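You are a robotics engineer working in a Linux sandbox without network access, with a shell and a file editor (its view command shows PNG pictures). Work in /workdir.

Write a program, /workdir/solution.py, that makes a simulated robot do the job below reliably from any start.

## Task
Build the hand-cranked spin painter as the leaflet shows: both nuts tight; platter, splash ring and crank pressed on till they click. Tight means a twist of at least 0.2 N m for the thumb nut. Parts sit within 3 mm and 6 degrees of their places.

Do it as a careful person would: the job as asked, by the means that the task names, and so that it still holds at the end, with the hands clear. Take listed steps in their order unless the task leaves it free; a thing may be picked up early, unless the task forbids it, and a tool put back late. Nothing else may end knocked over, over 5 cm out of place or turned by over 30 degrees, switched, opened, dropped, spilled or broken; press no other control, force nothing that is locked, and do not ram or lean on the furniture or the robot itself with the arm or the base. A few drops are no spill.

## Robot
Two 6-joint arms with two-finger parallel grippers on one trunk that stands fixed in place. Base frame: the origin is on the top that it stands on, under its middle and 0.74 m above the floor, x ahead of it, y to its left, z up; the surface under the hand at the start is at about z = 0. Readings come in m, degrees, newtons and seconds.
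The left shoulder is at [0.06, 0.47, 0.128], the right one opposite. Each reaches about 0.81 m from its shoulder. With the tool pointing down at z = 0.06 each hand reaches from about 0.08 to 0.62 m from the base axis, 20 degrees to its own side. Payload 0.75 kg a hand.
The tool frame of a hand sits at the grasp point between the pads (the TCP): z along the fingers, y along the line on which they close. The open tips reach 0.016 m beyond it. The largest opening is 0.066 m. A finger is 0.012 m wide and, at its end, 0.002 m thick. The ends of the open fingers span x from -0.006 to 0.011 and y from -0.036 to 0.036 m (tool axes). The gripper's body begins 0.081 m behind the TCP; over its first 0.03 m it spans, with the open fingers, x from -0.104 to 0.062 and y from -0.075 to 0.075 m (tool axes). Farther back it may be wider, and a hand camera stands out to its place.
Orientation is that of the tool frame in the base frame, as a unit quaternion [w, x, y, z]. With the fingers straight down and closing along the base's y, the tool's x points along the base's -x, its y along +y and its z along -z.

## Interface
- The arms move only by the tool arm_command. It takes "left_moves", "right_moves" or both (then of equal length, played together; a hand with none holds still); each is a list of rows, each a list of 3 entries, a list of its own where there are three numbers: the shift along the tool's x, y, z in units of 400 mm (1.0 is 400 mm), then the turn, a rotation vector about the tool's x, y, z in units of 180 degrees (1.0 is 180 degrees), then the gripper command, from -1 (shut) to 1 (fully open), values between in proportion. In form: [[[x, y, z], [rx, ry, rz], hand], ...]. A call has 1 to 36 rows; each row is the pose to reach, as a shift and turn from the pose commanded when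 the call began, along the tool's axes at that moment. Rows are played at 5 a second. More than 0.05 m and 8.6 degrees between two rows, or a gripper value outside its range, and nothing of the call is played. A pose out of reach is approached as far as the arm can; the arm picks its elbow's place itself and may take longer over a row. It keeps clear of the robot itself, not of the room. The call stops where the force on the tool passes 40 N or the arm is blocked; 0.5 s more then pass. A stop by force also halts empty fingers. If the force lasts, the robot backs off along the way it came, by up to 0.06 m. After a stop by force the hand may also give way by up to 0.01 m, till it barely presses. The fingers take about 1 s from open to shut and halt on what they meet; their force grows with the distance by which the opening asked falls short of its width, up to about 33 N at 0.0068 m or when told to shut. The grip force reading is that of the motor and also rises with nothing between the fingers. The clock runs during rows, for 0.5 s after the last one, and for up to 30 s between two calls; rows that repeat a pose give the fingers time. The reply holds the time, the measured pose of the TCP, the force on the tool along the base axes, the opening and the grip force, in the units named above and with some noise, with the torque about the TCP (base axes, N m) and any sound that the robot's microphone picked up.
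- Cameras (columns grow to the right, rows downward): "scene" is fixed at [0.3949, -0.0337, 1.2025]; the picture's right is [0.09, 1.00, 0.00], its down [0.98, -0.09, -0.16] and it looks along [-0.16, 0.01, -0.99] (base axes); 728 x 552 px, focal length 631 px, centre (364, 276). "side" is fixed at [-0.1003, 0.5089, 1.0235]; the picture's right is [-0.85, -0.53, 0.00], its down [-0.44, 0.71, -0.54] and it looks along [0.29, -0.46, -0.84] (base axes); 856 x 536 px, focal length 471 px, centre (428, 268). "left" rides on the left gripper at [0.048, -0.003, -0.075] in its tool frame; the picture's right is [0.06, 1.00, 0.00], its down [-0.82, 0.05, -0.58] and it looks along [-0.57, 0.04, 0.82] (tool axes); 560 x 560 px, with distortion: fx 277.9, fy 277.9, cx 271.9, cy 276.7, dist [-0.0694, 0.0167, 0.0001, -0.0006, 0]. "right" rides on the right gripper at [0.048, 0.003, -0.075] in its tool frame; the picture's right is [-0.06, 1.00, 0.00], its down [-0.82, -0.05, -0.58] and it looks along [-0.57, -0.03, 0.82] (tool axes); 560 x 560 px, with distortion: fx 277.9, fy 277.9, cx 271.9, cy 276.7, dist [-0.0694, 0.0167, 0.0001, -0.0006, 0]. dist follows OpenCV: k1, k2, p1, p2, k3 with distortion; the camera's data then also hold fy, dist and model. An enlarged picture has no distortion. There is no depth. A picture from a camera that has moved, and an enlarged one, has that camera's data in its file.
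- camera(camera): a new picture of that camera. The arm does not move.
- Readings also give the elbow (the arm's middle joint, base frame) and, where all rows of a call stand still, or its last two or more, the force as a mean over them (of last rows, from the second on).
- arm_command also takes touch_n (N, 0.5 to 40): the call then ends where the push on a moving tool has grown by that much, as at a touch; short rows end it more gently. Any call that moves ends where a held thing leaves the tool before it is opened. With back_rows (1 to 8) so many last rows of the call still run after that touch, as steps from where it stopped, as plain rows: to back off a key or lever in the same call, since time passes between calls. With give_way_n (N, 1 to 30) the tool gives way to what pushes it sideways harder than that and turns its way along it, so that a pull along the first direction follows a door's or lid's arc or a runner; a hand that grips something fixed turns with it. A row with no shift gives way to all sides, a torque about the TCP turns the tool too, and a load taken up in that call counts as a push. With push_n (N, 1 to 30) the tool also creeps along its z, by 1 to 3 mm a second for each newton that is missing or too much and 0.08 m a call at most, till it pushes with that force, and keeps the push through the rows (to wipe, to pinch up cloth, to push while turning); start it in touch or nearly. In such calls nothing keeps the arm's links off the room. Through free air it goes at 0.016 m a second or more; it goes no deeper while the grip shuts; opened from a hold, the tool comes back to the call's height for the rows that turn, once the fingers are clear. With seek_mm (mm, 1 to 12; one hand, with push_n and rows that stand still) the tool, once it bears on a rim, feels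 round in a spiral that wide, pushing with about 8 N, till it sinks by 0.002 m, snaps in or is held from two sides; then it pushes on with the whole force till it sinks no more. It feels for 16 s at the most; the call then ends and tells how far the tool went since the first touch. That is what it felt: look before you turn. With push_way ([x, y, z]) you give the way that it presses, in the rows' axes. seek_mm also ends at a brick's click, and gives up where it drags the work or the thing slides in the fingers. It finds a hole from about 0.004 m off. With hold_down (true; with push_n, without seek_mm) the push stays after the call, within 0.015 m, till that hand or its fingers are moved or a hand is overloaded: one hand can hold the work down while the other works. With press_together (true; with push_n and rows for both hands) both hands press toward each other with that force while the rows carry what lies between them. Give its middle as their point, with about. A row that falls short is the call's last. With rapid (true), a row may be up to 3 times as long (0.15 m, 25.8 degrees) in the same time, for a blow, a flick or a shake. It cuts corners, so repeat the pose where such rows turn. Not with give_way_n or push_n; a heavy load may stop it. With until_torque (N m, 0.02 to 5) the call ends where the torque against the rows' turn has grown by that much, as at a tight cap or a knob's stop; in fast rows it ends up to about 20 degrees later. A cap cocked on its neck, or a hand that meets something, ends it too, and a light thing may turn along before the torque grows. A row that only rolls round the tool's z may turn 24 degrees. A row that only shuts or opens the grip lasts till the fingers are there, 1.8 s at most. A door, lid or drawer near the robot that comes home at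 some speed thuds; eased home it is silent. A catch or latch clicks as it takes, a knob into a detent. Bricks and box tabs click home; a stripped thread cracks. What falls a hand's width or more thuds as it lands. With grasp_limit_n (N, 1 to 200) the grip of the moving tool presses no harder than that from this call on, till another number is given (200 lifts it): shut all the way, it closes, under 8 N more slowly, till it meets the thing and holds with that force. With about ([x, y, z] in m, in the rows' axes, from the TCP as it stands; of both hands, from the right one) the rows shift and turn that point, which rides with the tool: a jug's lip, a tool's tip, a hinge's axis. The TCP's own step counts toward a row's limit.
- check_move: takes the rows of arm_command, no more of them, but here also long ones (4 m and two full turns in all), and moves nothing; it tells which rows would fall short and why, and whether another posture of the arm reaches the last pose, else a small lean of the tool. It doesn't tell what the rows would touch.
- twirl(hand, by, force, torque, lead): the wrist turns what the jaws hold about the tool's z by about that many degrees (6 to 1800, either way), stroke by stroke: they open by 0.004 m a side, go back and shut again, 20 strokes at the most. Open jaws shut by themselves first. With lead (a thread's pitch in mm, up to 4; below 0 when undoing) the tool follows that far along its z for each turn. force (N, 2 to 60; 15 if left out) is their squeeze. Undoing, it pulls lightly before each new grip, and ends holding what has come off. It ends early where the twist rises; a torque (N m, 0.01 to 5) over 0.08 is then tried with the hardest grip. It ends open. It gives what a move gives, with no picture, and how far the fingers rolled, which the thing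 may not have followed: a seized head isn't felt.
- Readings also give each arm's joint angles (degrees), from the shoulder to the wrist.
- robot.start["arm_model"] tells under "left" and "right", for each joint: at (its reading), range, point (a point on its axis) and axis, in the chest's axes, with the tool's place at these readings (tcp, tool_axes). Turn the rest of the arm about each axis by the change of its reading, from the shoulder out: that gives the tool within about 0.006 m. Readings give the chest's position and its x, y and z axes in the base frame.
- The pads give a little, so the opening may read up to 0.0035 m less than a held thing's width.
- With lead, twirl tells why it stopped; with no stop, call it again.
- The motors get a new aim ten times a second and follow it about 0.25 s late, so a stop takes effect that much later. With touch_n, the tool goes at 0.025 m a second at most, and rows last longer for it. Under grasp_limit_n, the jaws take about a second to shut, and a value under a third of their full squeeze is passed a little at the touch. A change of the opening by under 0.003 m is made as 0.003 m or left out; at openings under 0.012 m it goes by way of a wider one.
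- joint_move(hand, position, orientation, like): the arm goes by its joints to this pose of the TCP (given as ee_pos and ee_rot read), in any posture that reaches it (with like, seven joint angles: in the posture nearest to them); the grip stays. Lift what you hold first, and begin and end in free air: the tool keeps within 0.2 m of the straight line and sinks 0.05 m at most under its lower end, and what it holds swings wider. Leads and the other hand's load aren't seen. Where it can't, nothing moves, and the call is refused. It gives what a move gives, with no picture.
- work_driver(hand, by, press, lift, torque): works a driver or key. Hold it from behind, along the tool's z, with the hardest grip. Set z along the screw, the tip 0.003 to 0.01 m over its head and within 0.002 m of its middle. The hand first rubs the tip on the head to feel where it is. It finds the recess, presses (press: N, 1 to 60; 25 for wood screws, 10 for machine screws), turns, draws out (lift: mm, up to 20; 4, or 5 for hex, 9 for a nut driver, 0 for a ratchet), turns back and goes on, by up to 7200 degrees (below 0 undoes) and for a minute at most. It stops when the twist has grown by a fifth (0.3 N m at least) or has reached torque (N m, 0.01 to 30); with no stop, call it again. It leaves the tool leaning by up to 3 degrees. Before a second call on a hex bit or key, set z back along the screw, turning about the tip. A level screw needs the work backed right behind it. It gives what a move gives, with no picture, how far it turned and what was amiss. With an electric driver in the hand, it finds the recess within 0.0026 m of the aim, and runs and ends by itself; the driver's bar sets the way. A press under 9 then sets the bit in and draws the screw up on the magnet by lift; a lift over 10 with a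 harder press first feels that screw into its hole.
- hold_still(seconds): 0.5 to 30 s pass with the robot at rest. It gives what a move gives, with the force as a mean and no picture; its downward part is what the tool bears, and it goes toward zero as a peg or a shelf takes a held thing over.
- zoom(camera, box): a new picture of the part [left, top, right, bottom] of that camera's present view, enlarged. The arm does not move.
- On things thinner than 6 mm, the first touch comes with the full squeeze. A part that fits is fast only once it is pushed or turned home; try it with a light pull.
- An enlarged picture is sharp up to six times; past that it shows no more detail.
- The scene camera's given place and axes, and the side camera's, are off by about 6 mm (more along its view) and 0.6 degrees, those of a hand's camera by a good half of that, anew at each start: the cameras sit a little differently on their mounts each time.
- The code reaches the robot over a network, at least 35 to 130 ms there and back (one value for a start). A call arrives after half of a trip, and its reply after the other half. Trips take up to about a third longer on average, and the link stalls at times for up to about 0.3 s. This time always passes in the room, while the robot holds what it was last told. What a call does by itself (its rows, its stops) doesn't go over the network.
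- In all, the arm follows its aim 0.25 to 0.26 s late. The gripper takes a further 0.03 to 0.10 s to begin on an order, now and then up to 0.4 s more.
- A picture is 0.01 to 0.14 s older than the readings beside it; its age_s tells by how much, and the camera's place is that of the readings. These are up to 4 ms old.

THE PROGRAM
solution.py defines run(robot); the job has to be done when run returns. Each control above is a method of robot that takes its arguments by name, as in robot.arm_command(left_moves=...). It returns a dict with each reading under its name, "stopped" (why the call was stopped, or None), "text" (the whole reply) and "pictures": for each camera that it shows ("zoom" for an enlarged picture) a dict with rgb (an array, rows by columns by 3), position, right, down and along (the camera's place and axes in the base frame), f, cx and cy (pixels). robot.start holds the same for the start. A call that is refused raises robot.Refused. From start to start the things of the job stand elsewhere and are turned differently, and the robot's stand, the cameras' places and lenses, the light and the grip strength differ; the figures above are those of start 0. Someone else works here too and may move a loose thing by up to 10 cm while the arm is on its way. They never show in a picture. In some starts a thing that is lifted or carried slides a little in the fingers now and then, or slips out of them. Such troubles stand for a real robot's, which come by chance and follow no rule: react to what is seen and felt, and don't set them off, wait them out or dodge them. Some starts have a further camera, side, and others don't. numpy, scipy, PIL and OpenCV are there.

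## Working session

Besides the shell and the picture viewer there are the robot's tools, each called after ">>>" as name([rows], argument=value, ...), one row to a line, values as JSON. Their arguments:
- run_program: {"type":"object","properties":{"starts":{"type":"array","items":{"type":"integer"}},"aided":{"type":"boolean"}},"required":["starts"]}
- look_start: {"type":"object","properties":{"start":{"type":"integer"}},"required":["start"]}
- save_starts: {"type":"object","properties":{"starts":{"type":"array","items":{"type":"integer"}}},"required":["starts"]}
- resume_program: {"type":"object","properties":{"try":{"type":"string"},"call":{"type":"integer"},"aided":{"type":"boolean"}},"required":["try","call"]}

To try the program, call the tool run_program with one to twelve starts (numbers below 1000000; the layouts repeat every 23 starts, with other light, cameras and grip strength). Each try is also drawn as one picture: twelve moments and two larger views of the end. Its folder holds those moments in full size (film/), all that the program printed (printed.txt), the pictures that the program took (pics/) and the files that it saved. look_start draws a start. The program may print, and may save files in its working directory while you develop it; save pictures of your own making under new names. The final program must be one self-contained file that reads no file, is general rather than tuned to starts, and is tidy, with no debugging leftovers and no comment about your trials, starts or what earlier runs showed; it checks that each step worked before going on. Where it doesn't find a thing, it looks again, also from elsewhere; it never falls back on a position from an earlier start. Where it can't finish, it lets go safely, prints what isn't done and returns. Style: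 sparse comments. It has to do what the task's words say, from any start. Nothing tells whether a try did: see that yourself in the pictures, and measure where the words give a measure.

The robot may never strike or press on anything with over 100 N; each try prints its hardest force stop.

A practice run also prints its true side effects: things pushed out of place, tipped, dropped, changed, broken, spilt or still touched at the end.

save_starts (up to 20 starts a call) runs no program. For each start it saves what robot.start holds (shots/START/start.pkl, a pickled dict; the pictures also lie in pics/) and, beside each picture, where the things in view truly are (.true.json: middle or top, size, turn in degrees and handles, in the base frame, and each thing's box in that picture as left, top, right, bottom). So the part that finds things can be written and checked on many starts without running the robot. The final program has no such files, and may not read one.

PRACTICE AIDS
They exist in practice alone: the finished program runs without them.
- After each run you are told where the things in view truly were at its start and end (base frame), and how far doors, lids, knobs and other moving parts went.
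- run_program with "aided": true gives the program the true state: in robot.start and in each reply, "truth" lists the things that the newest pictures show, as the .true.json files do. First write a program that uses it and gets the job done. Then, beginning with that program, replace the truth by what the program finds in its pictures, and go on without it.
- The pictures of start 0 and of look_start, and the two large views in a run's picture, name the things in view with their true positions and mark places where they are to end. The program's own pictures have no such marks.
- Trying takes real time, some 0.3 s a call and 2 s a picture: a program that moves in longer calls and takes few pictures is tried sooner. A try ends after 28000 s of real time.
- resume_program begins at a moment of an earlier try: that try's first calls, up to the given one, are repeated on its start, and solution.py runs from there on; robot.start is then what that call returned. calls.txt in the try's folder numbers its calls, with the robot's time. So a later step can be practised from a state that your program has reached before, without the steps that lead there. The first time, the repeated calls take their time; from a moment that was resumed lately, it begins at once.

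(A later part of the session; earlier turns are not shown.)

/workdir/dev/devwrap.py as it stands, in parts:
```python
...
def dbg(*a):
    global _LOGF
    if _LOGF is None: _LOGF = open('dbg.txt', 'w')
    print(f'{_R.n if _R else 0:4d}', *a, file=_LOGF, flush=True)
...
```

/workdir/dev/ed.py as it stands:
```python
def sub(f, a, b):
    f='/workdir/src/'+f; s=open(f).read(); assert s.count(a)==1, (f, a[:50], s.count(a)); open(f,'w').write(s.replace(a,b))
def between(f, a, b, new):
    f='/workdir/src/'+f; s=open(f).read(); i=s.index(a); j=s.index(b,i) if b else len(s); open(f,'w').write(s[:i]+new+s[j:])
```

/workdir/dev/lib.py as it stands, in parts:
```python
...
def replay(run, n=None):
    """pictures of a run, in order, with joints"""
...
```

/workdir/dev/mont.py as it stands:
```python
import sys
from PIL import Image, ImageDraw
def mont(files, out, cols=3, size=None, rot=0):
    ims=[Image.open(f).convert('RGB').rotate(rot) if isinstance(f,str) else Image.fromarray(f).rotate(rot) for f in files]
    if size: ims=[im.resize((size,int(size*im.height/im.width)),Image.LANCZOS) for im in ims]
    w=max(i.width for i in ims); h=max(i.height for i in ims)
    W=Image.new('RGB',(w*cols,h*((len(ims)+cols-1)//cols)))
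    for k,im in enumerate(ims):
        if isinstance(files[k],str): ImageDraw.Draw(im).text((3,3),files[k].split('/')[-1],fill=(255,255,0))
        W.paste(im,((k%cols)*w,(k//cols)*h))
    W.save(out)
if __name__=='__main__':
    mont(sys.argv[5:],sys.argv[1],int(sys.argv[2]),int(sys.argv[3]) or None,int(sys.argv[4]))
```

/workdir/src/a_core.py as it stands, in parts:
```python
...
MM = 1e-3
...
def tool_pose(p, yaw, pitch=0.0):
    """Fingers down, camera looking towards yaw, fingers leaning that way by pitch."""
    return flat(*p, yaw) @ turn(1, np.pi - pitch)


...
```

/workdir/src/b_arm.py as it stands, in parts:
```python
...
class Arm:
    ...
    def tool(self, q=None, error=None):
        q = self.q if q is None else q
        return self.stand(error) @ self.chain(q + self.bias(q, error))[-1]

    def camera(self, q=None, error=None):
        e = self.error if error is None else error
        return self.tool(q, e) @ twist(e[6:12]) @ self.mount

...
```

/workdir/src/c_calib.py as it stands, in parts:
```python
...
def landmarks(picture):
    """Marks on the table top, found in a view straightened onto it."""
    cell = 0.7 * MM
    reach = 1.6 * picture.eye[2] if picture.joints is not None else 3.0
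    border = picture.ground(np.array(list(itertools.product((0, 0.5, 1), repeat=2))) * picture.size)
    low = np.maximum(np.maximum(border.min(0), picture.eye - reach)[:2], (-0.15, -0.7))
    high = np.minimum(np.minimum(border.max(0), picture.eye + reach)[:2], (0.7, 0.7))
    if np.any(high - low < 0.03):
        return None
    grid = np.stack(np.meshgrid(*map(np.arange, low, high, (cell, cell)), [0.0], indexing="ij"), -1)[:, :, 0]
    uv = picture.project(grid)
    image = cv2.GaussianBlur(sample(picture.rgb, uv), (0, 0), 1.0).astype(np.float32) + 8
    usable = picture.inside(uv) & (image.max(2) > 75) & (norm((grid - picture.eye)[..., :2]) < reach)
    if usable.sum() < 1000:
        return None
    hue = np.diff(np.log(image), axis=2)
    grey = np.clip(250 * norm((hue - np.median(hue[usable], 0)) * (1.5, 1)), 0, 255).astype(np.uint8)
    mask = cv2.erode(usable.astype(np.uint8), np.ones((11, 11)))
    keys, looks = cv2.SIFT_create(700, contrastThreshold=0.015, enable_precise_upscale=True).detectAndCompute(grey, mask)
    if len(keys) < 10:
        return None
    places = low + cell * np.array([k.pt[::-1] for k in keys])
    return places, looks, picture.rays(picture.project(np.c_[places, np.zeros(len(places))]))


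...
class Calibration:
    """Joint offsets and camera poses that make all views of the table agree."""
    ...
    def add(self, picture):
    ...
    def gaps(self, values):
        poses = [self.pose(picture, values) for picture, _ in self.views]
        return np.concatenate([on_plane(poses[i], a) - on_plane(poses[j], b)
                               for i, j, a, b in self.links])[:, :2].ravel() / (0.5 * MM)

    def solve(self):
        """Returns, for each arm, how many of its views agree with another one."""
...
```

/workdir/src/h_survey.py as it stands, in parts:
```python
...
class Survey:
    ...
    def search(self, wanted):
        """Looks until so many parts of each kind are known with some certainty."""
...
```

>>> run_program(starts=[0,1,2,3,4,5,6,7,8,9,10,11])

```text
start 0: the program ran to its end; ended at 1912 s after 1103 calls; force stops 0; side effects: spin washer1 is still touched; picture: runs/026_start0/film.png
truly, at the start (base frame, m): spinner base middle [0.251, 0.03, 0.038], turned -91.0 degrees; axle collar middle [0.311, -0.302, 0.004], turned -151.0 degrees; axle collar middle [0.07, -0.038, 0.004], turned 64.0 degrees; axle collar middle [0.166, -0.306, 0.004], turned 166.0 degrees; large gear middle [0.402, -0.424, 0.026], turned -46.0 degrees; medium gear middle [0.0, -0.155, 0.013], turned 2.0 degrees; small gear middle [0.18, -0.247, 0.03], turned 178.0 degrees; bridge plate middle [0.36, 0.02, 0.02], turned -90.0 degrees; long spacer middle [0.109, -0.153, 0.018], turned 59.0 degrees; washer middle [0.425, -0.066, 0.014], turned -85.0 degrees; long spacer middle [0.285, -0.439, 0.018], turned 59.0 degrees; washer middle [0.43, -0.118, 0.014], turned -85.0 degrees; splash tub middle [0.283, 0.274, 0.028], turned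 -90.0 degrees; small blank canvas middle [0.057, 0.279, 0.009], turned -160.0 degrees; thumb nut middle [0.426, -0.181, 0.007], turned 162.0 degrees; thumb nut middle [0.438, 0.118, 0.007], turned 62.0 degrees
truly, at the end (base frame, m): spinner base middle [0.245, 0.028, 0.038], turned -91.0 degrees; large gear middle [0.243, -0.039, 0.052], turned 35.0 degrees; medium gear middle [0.245, 0.041, 0.039], turned -54.0 degrees; small gear middle [0.246, 0.087, 0.056], turned 119.0 degrees; bridge plate middle [0.245, 0.027, 0.062], turned -91.0 degrees; washer middle [0.248, 0.173, 0.062], turned 21.0 degrees; washer middle [0.426, -0.112, 0.037], turned 59.0 degrees; splash tub middle [0.283, 0.274, 0.028], turned -90.0 degrees; small blank canvas middle [0.057, 0.279, 0.009], turned -160.0 degrees; thumb nut middle [0.426, -0.181, 0.007], turned 162.0 degrees; thumb nut middle [0.438, 0.118, 0.007], turned 62.0 degrees; platter middle [0.275, 0.48, 0.013], turned 42.0 degrees; splash ring middle [0.542, 0.325, 0.012], turned 160.0 degrees; crank middle [0.391, -0.258, 0.01], turned 13.0 degrees; washer rest middle [0.427, -0.089, 0.007], turned -85.0 degrees; bridge rest middle [0.36, 0.02, 0.006], turned -90.0 degrees
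long spacer: the long spacer does not go down
bridge plate: the bridge plate does not go down
bridge plate: the bridge plate does not go down
bridge plate: the bridge plate does not go down
bridge plate: the bridge plate does not go down
bridge plate: the bridge plate does not go down
bridge plate: a pose is out of reach
washer: the fingers missed the washer
washer: the washer is not seen in the fingers
washer: the washer is not seen in the fingers
washer: the washer is not seen in the fingers
washer: the washer is not seen in the fingers
washer: the washer is not seen in the fingers
washer: the washer is not seen in the fingers
washer: the washer is not seen in the fingers
10 d.name} could not be fitted")
<run_path>.Failed: the washer could not be fitted

start 1: the simulator could not run this start; take another

start 2: the simulator could not run this start; take another

start 3: the simulator could not run this start; take another

start 4: the program did not end by itself; ended at 463 s after 353 calls; force stops 0; side effects: spin spacer1 is still touched; picture: runs/026_start4/film.png
truly, at the start (base frame, m): spinner base middle [0.274, 0.019, 0.038], turned -88.0 degrees; axle collar middle [0.198, -0.331, 0.004], turned -39.0 degrees; axle collar middle [0.176, -0.177, 0.004], turned -29.0 degrees; axle collar middle [0.133, -0.172, 0.004], turned 82.0 degrees; large gear middle [0.306, -0.239, 0.026], turned -79.0 degrees; medium gear middle [0.35, -0.475, 0.013], turned -99.0 degrees; small gear middle [0.103, -0.002, 0.03], turned -9.0 degrees; bridge plate middle [0.418, 0.014, 0.02], turned -89.0 degrees; long spacer middle [0.66, -0.281, 0.018], turned 45.0 degrees; washer middle [0.489, -0.027, 0.014], turned -97.0 degrees; long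 spacer middle [0.093, -0.119, 0.018], turned -71.0 degrees; washer middle [0.483, -0.079, 0.014], turned -97.0 degrees; splash tub middle [0.288, 0.306, 0.028], turned -83.0 degrees; small blank canvas middle [0.459, 0.42, 0.009], turned -21.0 degrees; thumb nut middle [0.549, 0.271, 0.007], turned 31.0 degrees; thumb nut middle [0.128, 0.058, 0.007], turned -80.0 degrees
truly, at the end (base frame, m): spinner base middle [0.274, 0.018, 0.038], turned -88.0 degrees; axle collar middle [0.274, 0.032, 0.022], turned -38.0 degrees; axle collar middle [0.276, -0.049, 0.022], turned -27.0 degrees; axle collar middle [0.272, 0.077, 0.022], turned 69.0 degrees; large gear middle [0.276, -0.049, 0.052], turned -79.0 degrees; medium gear middle [0.273, 0.032, 0.039], turned 10.0 degrees; small gear middle [0.272, 0.077, 0.056], turned -28.0 degrees; bridge plate middle [0.418, 0.014, 0.02], turned -89.0 degrees; long spacer middle [0.66, -0.281, 0.018], turned 45.0 degrees; washer middle [0.489, -0.027, 0.014], turned -97.0 degrees; long spacer middle [0.269, 0.161, 0.103], turned -38.0 degrees; washer middle [0.483, -0.079, 0.014], turned -97.0 degrees; splash tub middle [0.288, 0.306, 0.028], turned -83.0 degrees; small blank canvas middle [0.459, 0.42, 0.009], turned -21.0 degrees; thumb nut middle [0.549, 0.271, 0.007], turned 31.0 degrees; thumb nut middle [0.128, 0.058, 0.007], turned -80.0 degrees

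start 5: the program ran to its end; ended at 1640 s after 1018 calls; force stops 0; side effects: none; picture: runs/026_start5/film.png
truly, at the start (base frame, m): spinner base middle [0.297, -0.089, 0.038], turned -89.0 degrees; axle collar middle [0.496, -0.288, 0.004], turned 1.0 degrees; axle collar middle [0.37, -0.518, 0.004], turned 38.0 degrees; axle collar middle [0.294, -0.48, 0.004], turned 55.0 degrees; large gear middle [0.573, -0.395, 0.026], turned 167.0 degrees; medium gear middle [0.433, -0.36, 0.013], turned 2.0 degrees; small gear middle [0.222, -0.383, 0.03], turned -179.0 degrees; bridge plate middle [0.425, -0.079, 0.02], turned -90.0 degrees; long spacer middle [0.315, -0.303, 0.018], turned -36.0 degrees; washer middle [0.494, -0.172, 0.014], turned -86.0 degrees; long spacer middle [0.169, -0.004, 0.018], turned 155.0 degrees; washer middle [0.498, -0.224, 0.014], turned -86.0 degrees; splash tub middle [0.274, 0.212, 0.028], turned -77.0 degrees; small blank canvas middle [0.06, 0.097, 0.009], turned 172.0 degrees; thumb nut middle [0.487, -0.013, 0.007], turned 151.0 degrees; thumb nut middle [0.384, 0.141, 0.007], turned 98.0 degrees
truly, at the end (base frame, m): spinner base middle [0.294, -0.09, 0.038], turned -88.0 degrees; large gear middle [0.296, -0.157, 0.052], turned -137.0 degrees; medium gear middle [0.294, -0.076, 0.039], turned 74.0 degrees; small gear middle [0.292, -0.031, 0.056], turned -153.0 degrees; bridge plate middle [0.293, -0.09, 0.062], turned -88.0 degrees; long spacer middle [0.299, -0.235, 0.036], turned 25.0 degrees; washer middle [0.289, 0.055, 0.062], turned -50.0 degrees; washer middle [0.299, -0.234, 0.062], turned -156.0 degrees; splash tub middle [0.274, 0.212, 0.028], turned -77.0 degrees; small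 blank canvas middle [0.06, 0.097, 0.009], turned 172.0 degrees; thumb nut middle [0.487, -0.013, 0.007], turned 151.0 degrees; thumb nut middle [0.29, 0.055, 0.077], turned 167.0 degrees; platter middle [0.124, 0.264, 0.013], turned 90.0 degrees; splash ring middle [0.489, 0.33, 0.012], turned 149.0 degrees; crank middle [0.246, -0.561, 0.01], turned 78.0 degrees; bridge rest middle [0.425, -0.079, 0.006], turned -90.0 degrees
long spacer: the long spacer does not go down
bridge plate: the bridge plate does not go down
thumb nut: the thumb nut does not go down
thumb nut: the thumb nut does not go down
thumb nut: the thumb nut is not seen on its post
thumb nut: the place of the thumb nut is not seen
thumb nut: the place of the thumb nut is not seen
thumb nut: the place of the thumb nut is not seen
thumb nut: the place of the thumb nut is not seen
11 ame} could not be fitted")
<run_path>.Failed: the thumb nut could not be fitted

start 6: the simulator could not run this start; take another

start 7: the program did not end by itself; ended at 6 s after 19 calls; force stops 0; side effects: none; picture: runs/026_start7/film.png
truly, at the start (base frame, m): spinner base middle [0.263, -0.184, 0.038], turned -85.0 degrees; axle collar middle [0.232, -0.571, 0.004], turned 21.0 degrees; axle collar middle [0.277, -0.449, 0.004], turned 79.0 degrees; axle collar middle [0.333, -0.544, 0.004], turned -92.0 degrees; large gear middle [0.435, -0.447, 0.026], turned 144.0 degrees; medium gear middle [0.573, -0.44, 0.013], turned -52.0 degrees; small gear middle [0.326, -0.615, 0.03], turned -58.0 degrees; bridge plate middle [0.421, -0.174, 0.02], turned -92.0 degrees; long spacer middle [0.22, -0.489, 0.018], turned 67.0 degrees; washer middle [0.487, -0.266, 0.014],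 turned -91.0 degrees; long spacer middle [0.154, -0.264, 0.018], turned 117.0 degrees; washer middle [0.486, -0.318, 0.014], turned -91.0 degrees; splash tub middle [0.223, 0.09, 0.028], turned 176.0 degrees; small blank canvas middle [0.155, 0.341, 0.009], turned 76.0 degrees; thumb nut middle [0.481, -0.145, 0.007], turned 90.0 degrees; thumb nut middle [0.483, -0.196, 0.007], turned -16.0 degrees
truly, at the end (base frame, m): spinner base middle [0.263, -0.184, 0.038], turned -85.0 degrees; axle collar middle [0.232, -0.571, 0.004], turned 21.0 degrees; axle collar middle [0.277, -0.449, 0.004], turned 79.0 degrees; axle collar middle [0.333, -0.544, 0.004], turned -92.0 degrees; large gear middle [0.435, -0.447, 0.026], turned 144.0 degrees; medium gear middle [0.573, -0.44, 0.013], turned -52.0 degrees; small gear middle [0.326, -0.615, 0.03], turned -58.0 degrees; bridge plate middle [0.421, -0.174, 0.02], turned -92.0 degrees; long spacer middle [0.22, -0.489, 0.018], turned 67.0 degrees; washer middle [0.487, -0.266, 0.014], turned -91.0 degrees; long spacer middle [0.154, -0.264, 0.018], turned 117.0 degrees; washer middle [0.486, -0.318, 0.014], turned -91.0 degrees; splash tub middle [0.223, 0.09, 0.028], turned 176.0 degrees; small blank canvas middle [0.155, 0.341, 0.009], turned 76.0 degrees; thumb nut middle [0.481, -0.145, 0.007], turned 90.0 degrees; thumb nut middle [0.483, -0.196, 0.007], turned -16.0 degrees

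start 8: the program did not end by itself; ended at 8 s after 19 calls; force stops 0; side effects: none; picture: runs/026_start8/film.png
truly, at the start (base frame, m): spinner base middle [0.301, -0.001, 0.038], turned -88.0 degrees; axle collar middle [0.182, -0.285, 0.004], turned -173.0 degrees; axle collar middle [0.199, -0.126, 0.004], turned 129.0 degrees; axle collar middle [0.199, -0.064, 0.004], turned 72.0 degrees; large gear middle [0.443, -0.272, 0.026], turned -89.0 degrees; medium gear middle [0.367, -0.404, 0.013], turned 62.0 degrees; small gear middle [0.451, -0.44, 0.03], turned 66.0 degrees; bridge plate middle [0.41, 0.02, 0.02], turned -90.0 degrees; long spacer middle [0.114, -0.006, 0.018], turned -1.0 degrees; washer middle [0.491, -0.079, 0.014], turned -99.0 degrees; long spacer middle [0.164, -0.375, 0.018], turned 156.0 degrees; washer middle [0.482, -0.13, 0.014], turned -99.0 degrees; splash tub middle [0.105, 0.175, 0.028], turned -170.0 degrees; small blank canvas middle [0.383, 0.418, 0.009], turned 72.0 degrees; thumb nut middle [0.481, 0.015, 0.007], turned -50.0 degrees; thumb nut middle [0.576, 0.314, 0.007], turned -98.0 degrees
truly, at the end (base frame, m): spinner base middle [0.301, -0.001, 0.038], turned -88.0 degrees; axle collar middle [0.182, -0.285, 0.004], turned -173.0 degrees; axle collar middle [0.199, -0.126, 0.004], turned 129.0 degrees; axle collar middle [0.199, -0.064, 0.004], turned 72.0 degrees; large gear middle [0.443, -0.272, 0.026], turned -89.0 degrees; medium gear middle [0.367, -0.404, 0.013], turned 62.0 degrees; small gear middle [0.451, -0.44, 0.03], turned 66.0 degrees; bridge plate middle [0.41, 0.02, 0.02], turned -90.0 degrees; long spacer middle [0.114, -0.006, 0.018], turned -1.0 degrees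; washer middle [0.491, -0.079, 0.014], turned -99.0 degrees; long spacer middle [0.164, -0.375, 0.018], turned 156.0 degrees; washer middle [0.482, -0.13, 0.014], turned -99.0 degrees; splash tub middle [0.105, 0.175, 0.028], turned -170.0 degrees; small blank canvas middle [0.383, 0.418, 0.009], turned 72.0 degrees; thumb nut middle [0.481, 0.015, 0.007], turned -50.0 degrees; thumb nut middle [0.576, 0.314, 0.007], turned -98.0 degrees

start 9: the program did not end by itself; ended at 9 s after 19 calls; force stops 0; side effects: none; picture: runs/026_start9/film.png
truly, at the start (base frame, m): spinner base middle [0.298, -0.055, 0.038], turned -93.0 degrees; axle collar middle [0.096, -0.285, 0.004], turned -24.0 degrees; axle collar middle [0.432, -0.29, 0.004], turned -60.0 degrees; axle collar middle [0.296, -0.544, 0.004], turned 125.0 degrees; large gear middle [0.471, -0.404, 0.026], turned -92.0 degrees; medium gear middle [0.061, -0.12, 0.013], turned 102.0 degrees; small gear middle [0.373, -0.443, 0.03], turned -154.0 degrees; bridge plate middle [0.414, -0.068, 0.02], turned -90.0 degrees; long spacer middle [0.366, -0.322, 0.018], turned 143.0 degrees; washer middle [0.474, -0.16, 0.014], turned -89.0 degrees; long spacer middle [0.426, -0.545, 0.018], turned -67.0 degrees; washer middle [0.475, -0.212, 0.014], turned -89.0 degrees; splash tub middle [0.355, 0.199, 0.028], turned -3.0 degrees; small blank canvas middle [0.322, 0.342, 0.009], turned -144.0 degrees; thumb nut middle [0.182, 0.029, 0.007], turned 49.0 degrees; thumb nut middle [0.47, -0.002, 0.007], turned -1.0 degrees
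truly, at the end (base frame, m): spinner base middle [0.298, -0.055, 0.038], turned -93.0 degrees; axle collar middle [0.096, -0.285, 0.004], turned -24.0 degrees; axle collar middle [0.432, -0.29, 0.004], turned -60.0 degrees; axle collar middle [0.296, -0.544, 0.004], turned 125.0 degrees; large gear middle [0.471, -0.404, 0.026], turned -92.0 degrees; medium gear middle [0.061, -0.12, 0.013], turned 102.0 degrees; small gear middle [0.373, -0.443, 0.03], turned -154.0 degrees; bridge plate middle [0.414, -0.068, 0.02], turned -90.0 degrees; long spacer middle [0.366, -0.322, 0.018], turned 143.0 degrees; washer middle [0.474, -0.16, 0.014], turned -89.0 degrees; long spacer middle [0.426, -0.545, 0.018], turned -67.0 degrees; washer middle [0.475, -0.212, 0.014], turned -89.0 degrees; splash tub middle [0.355, 0.199, 0.028], turned -3.0 degrees; small blank canvas middle [0.322, 0.342, 0.009], turned -144.0 degrees; thumb nut middle [0.182, 0.029, 0.007], turned 49.0 degrees; thumb nut middle [0.47, -0.002, 0.007], turned -1.0 degrees

start 10: the simulator could not run this start; take another

start 11: the simulator could not run this start; take another
```

```bash
cd /workdir/runs; ls -d 026*; for s in 4 7 8 9; do echo == $s; ls 026_start$s; tail -n 3 026_start$s/printed.txt; tail -n 2 026_start$s/calls.txt; done; dmesg 2>/dev/null | tail -5; cat /sys/fs/cgroup/memory.events /sys/fs/cgroup/memory.peak /sys/fs/cgroup/memory.max 2>/dev/null; df -h /workdir /tmp; du -sh /workdir/runs; ls -d * | sed 's/_start.*//' | uniq -c | tail -12
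```

```text
026_start0
026_start1
026_start10
026_start11
026_start2
026_start3
026_start4
026_start5
026_start6
026_start7
026_start8
026_start9
== 4
calls.txt
ck_0_69.pkl
ck_1_117.pkl
ck_2_163.pkl
ck_3_198.pkl
ck_4_233.pkl
ck_5_282.pkl
ck_6_333.pkl
dbg.txt
film
film.png
pics
printed.txt
solution.py
352 457.7 s arm_command
353 463.1 s arm_command
== 7
calls.txt
film
film.png
pics
printed.txt
solution.py
18 5.6 s zoom
19 5.7 s zoom
== 8
calls.txt
film
film.png
pics
printed.txt
solution.py
18 7.7 s zoom
19 7.7 s zoom
== 9
calls.txt
film
film.png
pics
printed.txt
solution.py
18 9.2 s zoom
19 9.3 s zoom
Filesystem      Size  Used Avail Use% Mounted on
/dev/vda        252G  4.0G   78G   5% /
/dev/vda        252G  4.0G   78G   5% /
2.5G	/workdir/runs
      1 015
      1 016
      6 017
      1 018
      1 019
      1 020
      1 021
      1 022
      1 023
      4 024
      2 025
     12 026
```

```bash
cd /workdir/dev; cat > m1.py <<'E'
from lib import *
import resource,time
def rss(t): print(t, resource.getrusage(resource.RUSAGE_SELF).ru_maxrss//1024,'MB', round(time.process_time(),1))
rss('start')
rb,arms,pics=replay('/workdir/runs/026_start0',14); rss('loaded'); print([p.rgb.shape for p in pics])
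for p in pics[:4]:
    m=landmarks(p); rss('landmarks %d'%(len(m[0]) if m else 0))
E
python m1.py
```

```text
start 89 MB 0.8
loaded 123 MB 1.1
[(552, 728, 3), (536, 856, 3), (552, 728, 3), (552, 728, 3), (552, 728, 3), (552, 728, 3), (552, 728, 3), (552, 728, 3), (552, 728, 3), (552, 728, 3), (552, 728, 3), (536, 856, 3), (536, 856, 3), (536, 856, 3)]
landmarks 561 814 MB 2.6
landmarks 576 816 MB 3.7
landmarks 594 816 MB 3.9
landmarks 560 816 MB 4.1
```

```bash
cd /workdir/dev; cat > m2.py <<'E'
from lib import *
import resource,time
for run in ('026_start0','026_start5'):
    rb,arms,pics=replay('/workdir/runs/'+run,32)
    pics=[p for p in pics if p.call<68]
    cal=Calibration(arms,{'scene':0,'side':0})
    for p in pics:
        if p.source in arms: p.T=arms[p.source].camera(p.joints)
        cal.add(p)
    print(cal.solve(),len(cal.links),np.median(abs(cal.gaps(cal.values))),resource.getrusage(resource.RUSAGE_SELF).ru_maxrss//1024,'MB',round(time.process_time()))
    for a in arms.values():
        print([ (a.tool(a.solve(tool_pose((x,y*np.sign(a.shoulder[1]),0.06),0)))[:3,3]/MM).round(1).tolist() for x,y in ((0.3,0.05),(0.3,0.4))], a.error[6:12]*1e3)
E
python m2.py; cat > /tmp/e.py <<'E'
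from ed import *
sub('c_calib.py','''    cell = 0.7 * MM
''','')
sub('c_calib.py','''    grid = np.stack(np.meshgrid(*map(np.arange, low, high, (cell, cell)), [0.0], indexing="ij"), -1)[:, :, 0]
''','''    cell = max(0.7 * MM, np.sqrt(np.prod(high - low)) / 650)
    grid = np.stack(np.meshgrid(*map(np.arange, low, high, (cell, cell)), [0.0], indexing="ij"), -1)[:, :, 0]
''')
E
python - < /tmp/e.py; python m2.py
```

```text
{'left': 7, 'right': 7} 144 0.26636377231537 830 MB 17
[[305.4, 63.6, 58.5], [296.5, 403.8, 59.6]] [ 1.44  1.54 -2.46 -3.41 -1.23  0.69]
[[297.3, -49.3, 59.2], [300.8, -398.1, 59.0]] [ 0.5   0.52 -0.93 -3.88 -3.6  -0.61]
{'left': 8, 'right': 7} 164 0.23610268402880774 854 MB 34
[[299.9, 45.6, 60.4], [301.9, 397.2, 59.7]] [ 0.29  0.35  0.09 -2.53  5.99  0.29]
[[302.3, -50.2, 57.8], [303.4, -402.0, 60.1]] [-0.   -0.84 -2.34  5.5  -2.23  0.12]
{'left': 8, 'right': 7} 122 0.3144429317841202 284 MB 11
[[305.5, 63.3, 58.0], [297.0, 403.6, 59.1]] [ 1.43  1.54 -2.92 -3.46 -1.12  0.69]
[[297.1, -49.5, 59.2], [300.3, -398.4, 59.0]] [ 0.53  0.47 -0.93 -4.05 -3.78 -0.6 ]
{'left': 8, 'right': 7} 152 0.2679843306316043 289 MB 21
[[299.9, 45.5, 60.6], [302.0, 397.1, 59.8]] [ 0.33  0.39  0.21 -2.38  5.88  0.29]
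[[302.2, -50.3, 57.9], [303.0, -402.1, 60.3]] [-0.01 -0.86 -2.2   5.41 -2.28  0.12]
```

```bash
cd /workdir/runs; grep -v "approach\|  carry\|fit \|feel " 026_start0/dbg.txt | sed -n '/seat 7 /,/seat 9 /p' | cut -c1-170 | head -120
```

```text
 397 ==== seat 7 long spacer real 2095 clock 603.7
 397 plan long spacer [285.1 -439.5 0.0 | 0.0 tilt 0.0] direct right 0.0 0.0 0.0 [  9. -10. 141.  -3.  50.  -4.] [ 62.  17. 102.  -2.  62.   4.]
 401 sight (0.08 -0.17 0.00 | 0.00 0.00 -0.00) 0.77
 403 inspect long spacer [285.1 -439.5 0.0 | 0.0 tilt 0.0] 0.84 0.96
 410 grasp width 0.0212 0.022 19.2
 432    lower [-0.37  0.17  5.34] [2.2 3.1 1.1]
 433    lower [-0.26  0.24  4.94] [0.8 2.5 8.7]
 434 sunk 53.0 (-0.45 -0.30 58.02 | -0.55 0.24 -0.01) 5.1 [0.8 2.5 8.7]
 435 wiggled (-0.43 -1.95 54.00 | -0.91 0.22 0.06) [0.7 2.8 1. ]
 436    lower [-0.27 -1.55  2.31] [-0.7 -4.6 -1.6]
 437    lower [-0.29 -0.86 -0.39] [-1.7 -8.1  0.2]
 438 sunk 53.0 (-0.13 -0.61 52.55 | -1.65 0.55 -0.08) -0.1 [-1.7 -8.1  0.2]
 439    lower [ 0.08  0.39 46.96] [2.8 2.3 1.6]
 440    lower [-0.57 -0.17 42.54] [3.  1.1 5.9]
 441 sunk 1.0 (-0.73 -0.45 43.61 | -1.56 0.52 -0.13) 42.9 [3.  1.1 5.9]
 442 wiggled (-0.65 -0.43 43.62 | -1.35 0.41 -0.14) [2.4 3.  8.9]
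 443 sunk 1.0 (-0.64 -0.40 43.62 | -1.32 0.36 -0.14) 42.9 [2.4 3.  8.9]
 444 wiggled (-0.72 -0.69 43.53 | -1.26 0.32 -0.04) [1.3 2.4 5.4]
 445    lower [-0.08  0.39 41.83] [ 0.2 -0.6 17.3]
 446 sunk 1.0 (-0.08 0.15 43.56 | -1.49 0.20 -0.05) 42.8 [ 0.2 -0.6 17.3]
 447 wiggled (-1.21 -2.35 35.87 | -2.15 0.66 0.24) [-0.1  1.1 -1.8]
 448    lower [-0.73 -1.23 35.44] [-3.3 -6.2 -0.2]
 449    lower [-0.37 -1.55 32.01] [-3.7 -6.   3.9]
 450 sunk 1.0 (0.12 -0.63 33.01 | -1.23 0.09 0.27) 32.2 [-3.7 -6.   3.9]
 450 TROUBLE the long spacer does not go down
 460    lower [-0.08 -0.56  1.62] [1.7 0.7 3. ]
 461    lower [ 0.2  -0.64  1.14] [-2.2 -1.9 11.6]
 465 find_work (0.15 0.42 0.00 | 0.00 0.00 0.12) 0.69 0.69
 480 plan long spacer [285.3 -440.1 0.0 | -30.0 tilt 0.0] direct right 0.0 0.0 0.0 [  9. -10. 141.  -3.  50.  25.] [ 63.  17. 102.  -2.  62. -25.]
 483 sight (0.09 -0.29 0.00 | 0.00 0.00 0.00) 0.77
 485 inspect long spacer [285.0 -440.3 0.0 | -30.0 tilt 0.0] 0.89 0.96
 492 grasp width 0.0212 0.022 19.9
 502    lower [-0.12  0.44  5.4 ] [1.4 1.8 3.6]
 503    lower [-0.14  0.56  5.42] [1.9 2.  7.6]
 504 sunk 53.0 (-0.13 0.54 58.42 | 0.64 -0.34 0.26) 5.6 [1.9 2.  7.6]
 505 wiggled (-0.18 0.52 58.41 | 0.78 -0.41 0.26) [2.3 3.1 7.5]
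 506 sunk 53.0 (-0.17 0.52 58.37 | 0.73 -0.42 0.26) 5.5 [2.3 3.1 7.5]
 507 wiggled (-0.51 -1.48 55.38 | 0.46 -0.39 0.27) [1.3 1.2 0.6]
 508    lower [-0.63 -1.98 -3.26] [-0.7 -2.4  0.5]
 509 sunk 53.0 (-0.47 -1.45 49.74 | 0.79 -0.44 0.34) -3.1 [-0.7 -2.4  0.5]
 510    lower [ 0.31  0.78 43.96] [-0.2  2.1  2.6]
 511    lower [ 0.28  0.4  39.37] [0.8 0.8 1.5]
 512    lower [ 0.22  0.39 34.23] [0.9 1.  2.1]
 513    lower [ 0.33  0.74 30.27] [0.5 2.1 1.6]
 514    lower [ 0.27  0.76 26.39] [1.1 2.6 1.4]
 515    lower [ 0.53  1.   21.97] [1.7 2.9 3.6]
 516    lower [ 0.18  0.61 17.37] [1.9 5.9 3.7]
 517    lower [ 0.18  0.39 12.08] [2.  4.5 3.8]
 518    lower [0.18 0.23 7.1 ] [1.6 4.  3.2]
 519    lower [-0.07 -0.12  2.29] [2.  3.8 3.3]
 520    lower [-0.03 -0.21 -0.4 ] [2.  4.1 3.2]
 521 sunk 1.0 (-0.06 -0.46 0.65 | 1.36 -0.99 0.07) -0.0 [2.  4.1 3.2]
 525 check long spacer (-0.10 -0.06 -0.03 | 0.00 0.00 -0.00) 0.77 excess -0.0
 525 ==== seat 8 bridge plate real 2781 clock 845.3
 525 plan bridge plate [358.9 19.5 12.0 | -89.8 tilt 0.0] direct left 0.0 0.0 0.0 [-58.  43.  62.   0.  71.  30.] [-68.  28.  79.   0.  68.  20.]
 530 inspect bridge plate [358.9 19.7 12.0 | -89.8 tilt 0.0] 0.82 0.94
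 537 grasp width 0.0476 0.048 32.7
 551    lower [0.35 0.37 5.12] [ 0.5 -2.1 -0.8]
 552    lower [0.15 0.57 2.48] [ 2.1 -1.4 -0.4]
 553    lower [0.51 0.34 1.74] [ 0.8 -0.6 -1.2]
 554    lower [0.59 0.47 1.18] [0.6 0.1 0.9]
 555    lower [ 0.4   0.11 -0.35] [1.2 1.5 1.7]
 556 sunk 19.0 (0.43 0.07 18.64 | -1.69 -0.98 0.38) 4.8 [1.2 1.5 1.7]
 557 wiggled (-0.46 1.98 10.51 | -1.01 -0.80 0.09) [ 2.6 -6.1 -1.3]
 558 sunk 19.0 (-0.44 1.96 10.47 | -1.03 -0.78 0.10) -5.3 [ 2.6 -6.1 -1.3]
 559    lower [-0.06 -0.15  6.36] [ 2.6 -5.6  4.5]
 560 sunk 1.5 (-0.08 -0.07 7.92 | -0.34 -0.86 0.14) 7.7 [ 2.6 -5.6  4.5]
 561 wiggled (-0.08 -0.08 7.91 | -0.42 -0.89 0.14) [ 0.9 -2.9  6.7]
 562 sunk 1.5 (-0.08 -0.08 7.89 | -0.35 -0.86 0.14) 7.7 [ 0.9 -2.9  6.7]
 563 wiggled (-0.15 -0.13 7.86 | -0.47 -0.89 0.13) [ 1.6 -4.1  5.2]
 564    lower [-0.14 -0.14  6.23] [ 1.  -2.9 13.5]
 565 sunk 1.5 (-0.14 -0.16 7.79 | -0.39 -1.03 0.15) 7.8 [ 1.  -2.9 13.5]
 566 wiggled (-0.09 -0.04 7.79 | -0.34 -1.10 0.09) [0.5 0.1 5.6]
 567    lower [-0.13 -0.29  6.15] [ 0.5 -0.1 17.1]
 568 sunk 1.5 (-0.15 -0.27 7.70 | -0.39 -1.16 0.09) 7.8 [ 0.5 -0.1 17.1]
 568 TROUBLE the bridge plate does not go down
 577    lower [ 0.78 -1.17  2.42] [ 6.5 -9.6 -2.7]
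 578    lower [-0.21  0.52  0.75] [ 5.3 -9.5 -3.2]
 579    lower [-0.21  0.52  0.21] [ 4.8 -9.8 -1.4]
 583 find_work (-1.08 1.13 0.00 | 0.00 0.00 0.03) 0.70 0.70
 598 plan bridge plate [358.3 18.8 12.0 | -90.0 tilt 0.0] direct right 0.9 0.4 0.4 [ 57.  45.  57.   3.  70. -33.] [ 68.  33.  71.   2.  67. -21.]
 602 inspect bridge plate [358.1 18.7 12.0 | -90.1 tilt 0.0] 0.87 0.94
 609 grasp width 0.0476 0.048 33.3
 630    lower [-0.33  0.17  5.61] [ 3.1  6.1 -2.5]
 631    lower [-0.47  0.01  2.91] [ 2.8  6.  -1. ]
 632    lower [-0.07  0.13  0.71] [ 1.   4.  -1.2]
 633    lower [-0.03  0.15 -1.28] [ 3.1  5.  -1.1]
 634 sunk 19.0 (-0.23 -1.82 18.68 | -1.57 -0.18 -0.01) 4.2 [ 3.1  5.  -1.1]
 635 wiggled (-0.57 -2.75 12.08 | -2.01 0.05 0.11) [ 1.7  0.7 -1.8]
 636 sunk 19.0 (-0.55 -2.36 11.88 | -0.19 -0.09 0.05) -6.5 [ 1.7  0.7 -1.8]
 637    lower [ 0.03 -0.13  8.4 ] [2.7 3.9 0. ]
 638    lower [-0.16 -0.05  6.59] [0.5 1.1 8.2]
 639 sunk 1.5 (-0.15 0.25 7.96 | -0.02 -0.08 0.11) 6.5 [0.5 1.1 8.2]
 640 wiggled (-0.13 0.30 7.95 | 0.01 -0.09 0.11) [1.5 3.6 6.2]
 641 sunk 1.5 (-0.13 0.37 7.97 | -0.03 -0.16 0.08) 6.6 [1.5 3.6 6.2]
 642 wiggled (-0.04 0.41 7.96 | 0.25 -0.35 0.01) [-0.8 -1.8  2.8]
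 643    lower [-0.12  0.35  6.48] [ 1.2  1.8 12.7]
 644 sunk 1.5 (-0.10 0.33 7.95 | -0.02 -0.43 0.03) 6.7 [ 1.2  1.8 12.7]
 645 wiggled (-0.02 0.30 7.88 | 0.32 -0.60 0.09) [-0.4 -0.9  2.8]
 646    lower [-0.03  0.3   6.38] [-0.1  0.6 13.3]
 647 sunk 1.5 (-0.05 0.31 7.97 | -0.01 -0.70 0.02) 6.8 [-0.1  0.6 13.3]
 647 TROUBLE the bridge plate does not go down
 655    lower [-0.41 -1.21  1.18] [-5.3 -8.4 -1.1]
 656    lower [ 0.31 -0.1   0.89] [-6.4 -7.9 -1.1]
 657    lower [0.51 0.   0.87] [-6.4 -8.7  0.7]
 658    lower [0.62 0.13 0.89] [-4.1 -5.5 -1.5]
 659    lower [0.49 0.09 0.9 ] [-4.1 -6.8 -2.3]
 660    lower [0.5  0.03 1.  ] [-4.  -7.  -2.9]
 664 find_work (-1.55 -4.86 0.00 | 0.00 0.00 0.17) 0.72 0.72
 679 plan bridge plate [358.4 19.3 12.0 | -90.1 tilt 0.0] direct left 0.9 0.4 0.4 [-56.  36.  74.  -6.  57.  35.] [-67.  23.  89.  -5.  55.  24.]
 683 inspect bridge plate [358.2 20.0 12.0 | -90.0 tilt 0.0] 0.87 0.94
 691 grasp width 0.0476 0.048 33.1
 719    lower [-0.35  0.18  3.91] [ 1.4 -2.9 -2. ]
 720    lower [-0.18  0.85  0.59] [ 1.6 -2.  -1.4]
 721 sunk 19.0 (-0.17 0.86 19.55 | -1.01 -0.67 0.15) 3.7 [ 1.6 -2.  -1.4]
 722 wiggled (-0.94 2.75 13.85 | -0.30 -0.47 -0.01) [-0.2 -1.1 -0.9]
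 723 sunk 19.0 (-0.95 2.72 13.86 | -0.25 -0.47 0.02) -4.3 [-0.2 -1.1 -0.9]
 724    lower [ 0.48 -0.04  7.45] [ 0.  -1.5 -1.7]
 725    lower [ 0.42 -0.08  6.23] [ 1.2 -1.2 10. ]
 726 sunk 1.5 (0.43 -0.12 7.71 | -0.32 -0.66 -0.03) 7.4 [ 1.2 -1.2 10. ]
```

```bash
cd /workdir/runs; grep -v "approach\|  carry\|fit " 026_start0/dbg.txt | awk '$1>=900' | cut -c1-170 | grep -v "  lower" | head -90; grep "fit .* sight\|fit .* check" 026_start0/dbg.txt | awk '$1>=395 && $1<=530'
```

```text
 902 TROUBLE a pose is out of reach
 905 find_work (-0.69 -3.15 0.00 | 0.00 0.00 -0.06) 0.70 0.70
 920 plan bridge plate [358.1 20.3 12.0 | -89.9 tilt 0.0] direct right 3.6 1.8 1.8 [ 55.  39.  70.  12.  55. -40.] [ 67.  27.  84.   7.  51. -25.]
 924 inspect bridge plate [358.0 20.6 12.0 | -89.7 tilt 0.0] 0.88 0.94
 930 grasp width 0.0476 0.048 32.2
 932 feel bridge plate (0.08 0.03 0.97 | -0.10 -0.44 0.18) 0.87 width 0.0476
 934 feel bridge plate (-0.02 -0.08 0.08 | 0.46 -0.02 -0.10) 0.88 width 0.0476
 936 feel bridge plate (-0.08 -0.01 0.07 | 0.01 -0.00 0.00) 0.86 width 0.0476
 938 feel bridge plate (-0.10 -0.04 0.06 | 0.03 0.02 -0.04) 0.86 width 0.0476
 940 feel bridge plate (0.00 -0.01 -0.00 | -0.05 0.02 -0.01) 0.86 width 0.0476
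 960 feel bridge plate (1.73 0.10 -1.04 | -0.01 0.22 0.06) 0.86 width 0.0476
 960 sunk 19.0 (0.20 -2.03 19.48 | 0.25 -0.38 -0.01) 1.4 [ 1.9  6.  -1.8]
 964 feel bridge plate (-0.03 0.03 0.03 | -0.32 1.31 0.02) 0.79 width 0.0476
 964 sunk 1.5 (0.12 0.10 7.76 | 0.10 -0.49 -0.03) 6.8 [-0.1  1.1  6.5]
 965 wiggled (-0.02 0.14 7.77 | 0.25 -0.56 -0.05) [-0.1 -1.1  2.4]
 967 feel bridge plate (0.05 0.01 -0.07 | 0.08 0.15 -0.03) 0.79 width 0.0476
 967 sunk 1.5 (-0.03 0.07 7.81 | 0.10 -0.65 -0.05) 6.9 [ 1.1  0.8 10.5]
 968 wiggled (-0.28 0.21 7.63 | 0.25 -0.78 0.05) [-0.6 -0.5  3.1]
 970 feel bridge plate (-0.04 0.01 0.02 | -0.06 0.20 -0.05) 0.78 width 0.0476
 970 sunk 1.5 (-0.27 0.27 7.62 | 0.11 -0.76 0.10) 6.8 [ 0.1 -0.9 14.2]
 971 wiggled (-0.34 0.24 7.56 | 0.36 -0.69 0.15) [1.1 1.6 4.2]
 973 feel bridge plate (-0.65 0.01 0.09 | -0.17 -0.60 0.12) 0.76 width 0.0478
 973 sunk 1.5 (-0.45 0.70 -0.61 | -0.04 -0.19 0.09) -1.9 [-1.1 -3.4  2. ]
 977 check bridge plate (-0.16 0.15 -0.76 | 0.20 -0.27 0.09) 0.89 excess -0.1
 977 ==== seat 9 washer real 5177 clock 1726.5
 977 plan washer [424.7 -66.5 13.0 | 0.0 tilt 0.0] direct left 8.5 4.6 4.0 [-60.  55.  40.  11.  63. -35.] [-56.  -5. 129. -11.  34.  26.]
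 981 sight (0.07 0.74 0.00 | 0.00 0.00 0.00) 0.47
 983 inspect washer [424.0 -67.0 13.0 | 0.0 tilt 0.0] 0.80 1.00
 991 grasp width 0.0 0.024 0.1
 992 TROUBLE the fingers missed the washer
 995 find_work (-1.10 -1.05 0.00 | 0.00 0.00 -0.10) 0.69 0.69
1010 plan washer [427.3 -63.7 13.0 | 0.0 tilt 0.0] direct left 10.0 5.8 4.2 [-60.  53.  45.  11.  61. 145.] [-65.  17.  99.   9.  78.  21.]
1013 sight (0.07 0.66 0.00 | 0.00 0.00 -0.00) 0.68
1015 inspect washer [427.7 -64.2 13.0 | 0.0 tilt 0.0] 0.85 1.00
1021 grasp width 0.0226 0.024 9.3
1023 feel washer (0.14 -0.18 -0.08 | -0.01 0.13 -0.00) 0.82 width 0.0226
1025 feel washer (-0.03 0.01 -0.04 | 0.12 0.48 -0.00) 0.77 width 0.0226
1039 feel washer (0.01 0.00 -0.02 | -0.10 -0.03 -0.00) 0.77 width 0.0226
1039 sunk 10.0 (0.01 0.47 10.06 | 0.10 -0.10 -0.06) 0.1 [0.  0.2 1.9]
1041 feel washer (1.57 0.03 0.64 | -0.30 0.36 0.00) 0.65 width 0.0217
1041 sunk 5.5 (0.65 0.61 6.41 | 0.34 -0.51 -0.21) 1.0 [ 0.8 -0.4  6.8]
1046 check washer (-0.19 0.71 0.43 | 0.00 0.00 -0.00) 0.78 excess 0.4
1046 ==== seat 10 washer real 5342 clock 1837.8
1046 plan washer [429.3 -118.3 13.0 | 0.0 tilt 0.0] direct right 5.1 2.3 2.8 [44. 32. 83. -2. 56.  0.] [ 62.   8. 110.   0.  53. -12.]
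1050 sight (0.32 0.49 0.00 | 0.00 0.00 -0.00) 0.62
1052 inspect washer [429.4 -113.6 13.0 | 0.0 tilt 0.0] 0.79 1.00
1059 grasp width 0.0232 0.024 10.0
1061 feel washer (0.80 0.08 -0.30 | 0.05 -0.24 -0.00) 0.80 width 0.0232
1063 feel washer (-0.02 -0.00 0.03 | -0.02 -0.07 0.00) 0.86 width 0.0232
1079 feel washer (0.98 -0.30 1.08 | 0.49 0.11 0.00) 0.15 width 0.0229
1079 TROUBLE the washer is not seen in the fingers
1081 feel washer (1.06 -1.04 1.64 | -0.07 0.43 -0.00) 0.16 width 0.0215
1083 feel washer (1.65 -0.96 0.34 | 0.63 -0.15 0.00) 0.13 width 0.0215
1083 TROUBLE the washer is not seen in the fingers
1085 feel washer (2.18 -0.97 -0.35 | -0.43 -0.21 0.00) 0.16 width 0.0215
1087 feel washer (2.00 -0.57 -0.17 | 3.12 -0.23 0.01) 0.21 width 0.0215
1087 TROUBLE the washer is not seen in the fingers
1089 feel washer (2.15 -1.07 0.05 | 0.21 -2.99 -0.01) 0.14 width 0.0215
1091 feel washer (2.18 -1.00 -0.24 | -0.20 -3.04 0.01) 0.15 width 0.0215
1091 TROUBLE the washer is not seen in the fingers
1093 feel washer (1.19 -1.02 1.36 | 0.38 -0.05 -0.00) 0.17 width 0.0215
1095 feel washer (2.01 -0.77 0.23 | 0.27 3.24 0.01) 0.16 width 0.0215
1095 TROUBLE the washer is not seen in the fingers
1097 feel washer (2.39 -1.05 -0.78 | 0.10 0.29 -0.00) 0.12 width 0.0215
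1099 feel washer (1.35 -1.04 1.06 | 0.03 -2.66 -0.00) 0.18 width 0.0215
1099 TROUBLE the washer is not seen in the fingers
1101 feel washer (2.23 -1.01 -0.41 | -0.09 -0.78 0.00) 0.17 width 0.0215
1103 feel washer (2.17 -0.91 -0.40 | -2.61 2.22 -0.01) 0.18 width 0.0215
1103 TROUBLE the washer is not seen in the fingers
1103 Traceback (most recent call last):
  File "solution.py", line 1871, in run
    ws.persist(SEATS[k])
    ~~~~~~~~~~^^^^^^^^^^
  File "solution.py", line 1790, in persist
    raise Failed(f"the {seat.kind.name} could not be fitted")
<run_path>.Failed: the washer could not be fitted
 397       fit 77 check pic 101 (-0.23 0.85 0.10 | 0.00 0.00 -0.00) 0.64
 401       fit 79 sight pic 103 (0.08 -0.17 0.00 | 0.00 0.00 -0.00) 0.77
 483       fit 110 sight pic 132 (0.09 -0.29 0.00 | 0.00 0.00 0.00) 0.77
 525       fit 119 check pic 141 (-0.10 -0.06 -0.03 | 0.00 0.00 -0.00) 0.77
```

```bash
cd /workdir/runs; for s in 0 1 2 3 4 5 6 10 11; do echo "== $s"; awk '/==== seat/{seat=$4} /TROUBLE/{print seat, $0} /sunk/{ if ($(NF-3)+0>2.8 || $(NF-4)+0>2.8) {} }' 026_start$s/dbg.txt | cut -c1-100; done; python - <<'E'
import re,glob
for s in (0,1,2,3,4,5,6,10,11):
    seat=None; out=[]
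    for l in open(f'/workdir/runs/026_start{s}/dbg.txt'):
        m=re.search(r'==== seat (\d+)',l)
        if m: seat=int(m[1]); out.append(f'\n  {seat}:' if False else f' |{seat}:')
        m=re.search(r'sunk ([\d.]+) \((\S+) (\S+) (\S+) \| (\S+) (\S+) (\S+)\) (\S+)',l)
        if m and float(m[8])>2.8: out.append('%.0f'%float(m[4]))
        if 'TROUBLE' in l: out.append('X')
    print(s,' '.join(out))
E
```

```text
== 0
7  450 TROUBLE the long spacer does not go down
8  568 TROUBLE the bridge plate does not go down
8  647 TROUBLE the bridge plate does not go down
8  732 TROUBLE the bridge plate does not go down
8  810 TROUBLE the bridge plate does not go down
8  889 TROUBLE the bridge plate does not go down
8  902 TROUBLE a pose is out of reach
9  992 TROUBLE the fingers missed the washer
10 1079 TROUBLE the washer is not seen in the fingers
10 1083 TROUBLE the washer is not seen in the fingers
10 1087 TROUBLE the washer is not seen in the fingers
10 1091 TROUBLE the washer is not seen in the fingers
10 1095 TROUBLE the washer is not seen in the fingers
10 1099 TROUBLE the washer is not seen in the fingers
10 1103 TROUBLE the washer is not seen in the fingers
== 1
== 2
== 3
10  756 TROUBLE the washer is not seen in the fingers
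== 4
== 5
7  494 TROUBLE the long spacer does not go down
8  621 TROUBLE the bridge plate does not go down
11  813 TROUBLE the thumb nut does not go down
11  872 TROUBLE the thumb nut does not go down
11  938 TROUBLE the thumb nut is not seen on its post
11  958 TROUBLE the place of the thumb nut is not seen
11  978 TROUBLE the place of the thumb nut is not seen
11  998 TROUBLE the place of the thumb nut is not seen
11 1018 TROUBLE the place of the thumb nut is not seen
== 6
2  245 TROUBLE the axle collar does not go down
== 10
6  376 TROUBLE the long spacer does not go down
6  443 TROUBLE the long spacer does not go down
8  596 TROUBLE the bridge plate does not go down
== 11
3  393 TROUBLE the small gear is not seen in the fingers
0  |0: 29 29  |1: 29  |2:  |3: 10  |4:  |5:  |6: 58  |7: 58 44 44 44 33 X 58 58  |8: 19 8 8 8 8 X 19 8 8 8 8 X 20 8 8 8 8 X 18 7 8 8 8 X 19 7 7 7 7 X X 8 8 8  |9: X  |10: X X X X X X X
1  |0:  |1:  |2:  |3:  |4:
2  |0:  |1:  |2:  |3:  |4: 9 8  |5:  |6: 43 43  |7: 44  |8: 23 23 23
3  |0:  |1: 30  |2:  |3:  |4:  |5:  |6: 43 43 43  |7: 43 43  |8: 8 8 8  |9:  |10: X
4  |0:  |1:  |2:  |3:  |4: 21 21  |5: 21 21 21 10 9  |6:
5  |0: 29  |1: 29 29 29  |2: 29  |3: 21  |4:  |5:  |6: 42 42  |7: 43 43 43 25 X 58  |8: 7 7 7 7 X 7  |9: 14  |10:  |11: 13 13 13 13 X 13 13 13 13 X X X X X X
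6  |0: 28  |1:  |2: 29 28 28 27 X
10  |0:  |1:  |2:  |3:  |4:  |5:  |6: 43 43 43 43 X 43 43 43 43 X 43  |7:  |8: 22 22 22 22 X 4 4 4  |9:  |10:
11  |0:  |1:  |2:  |3: X 20  |4:  |5:
```

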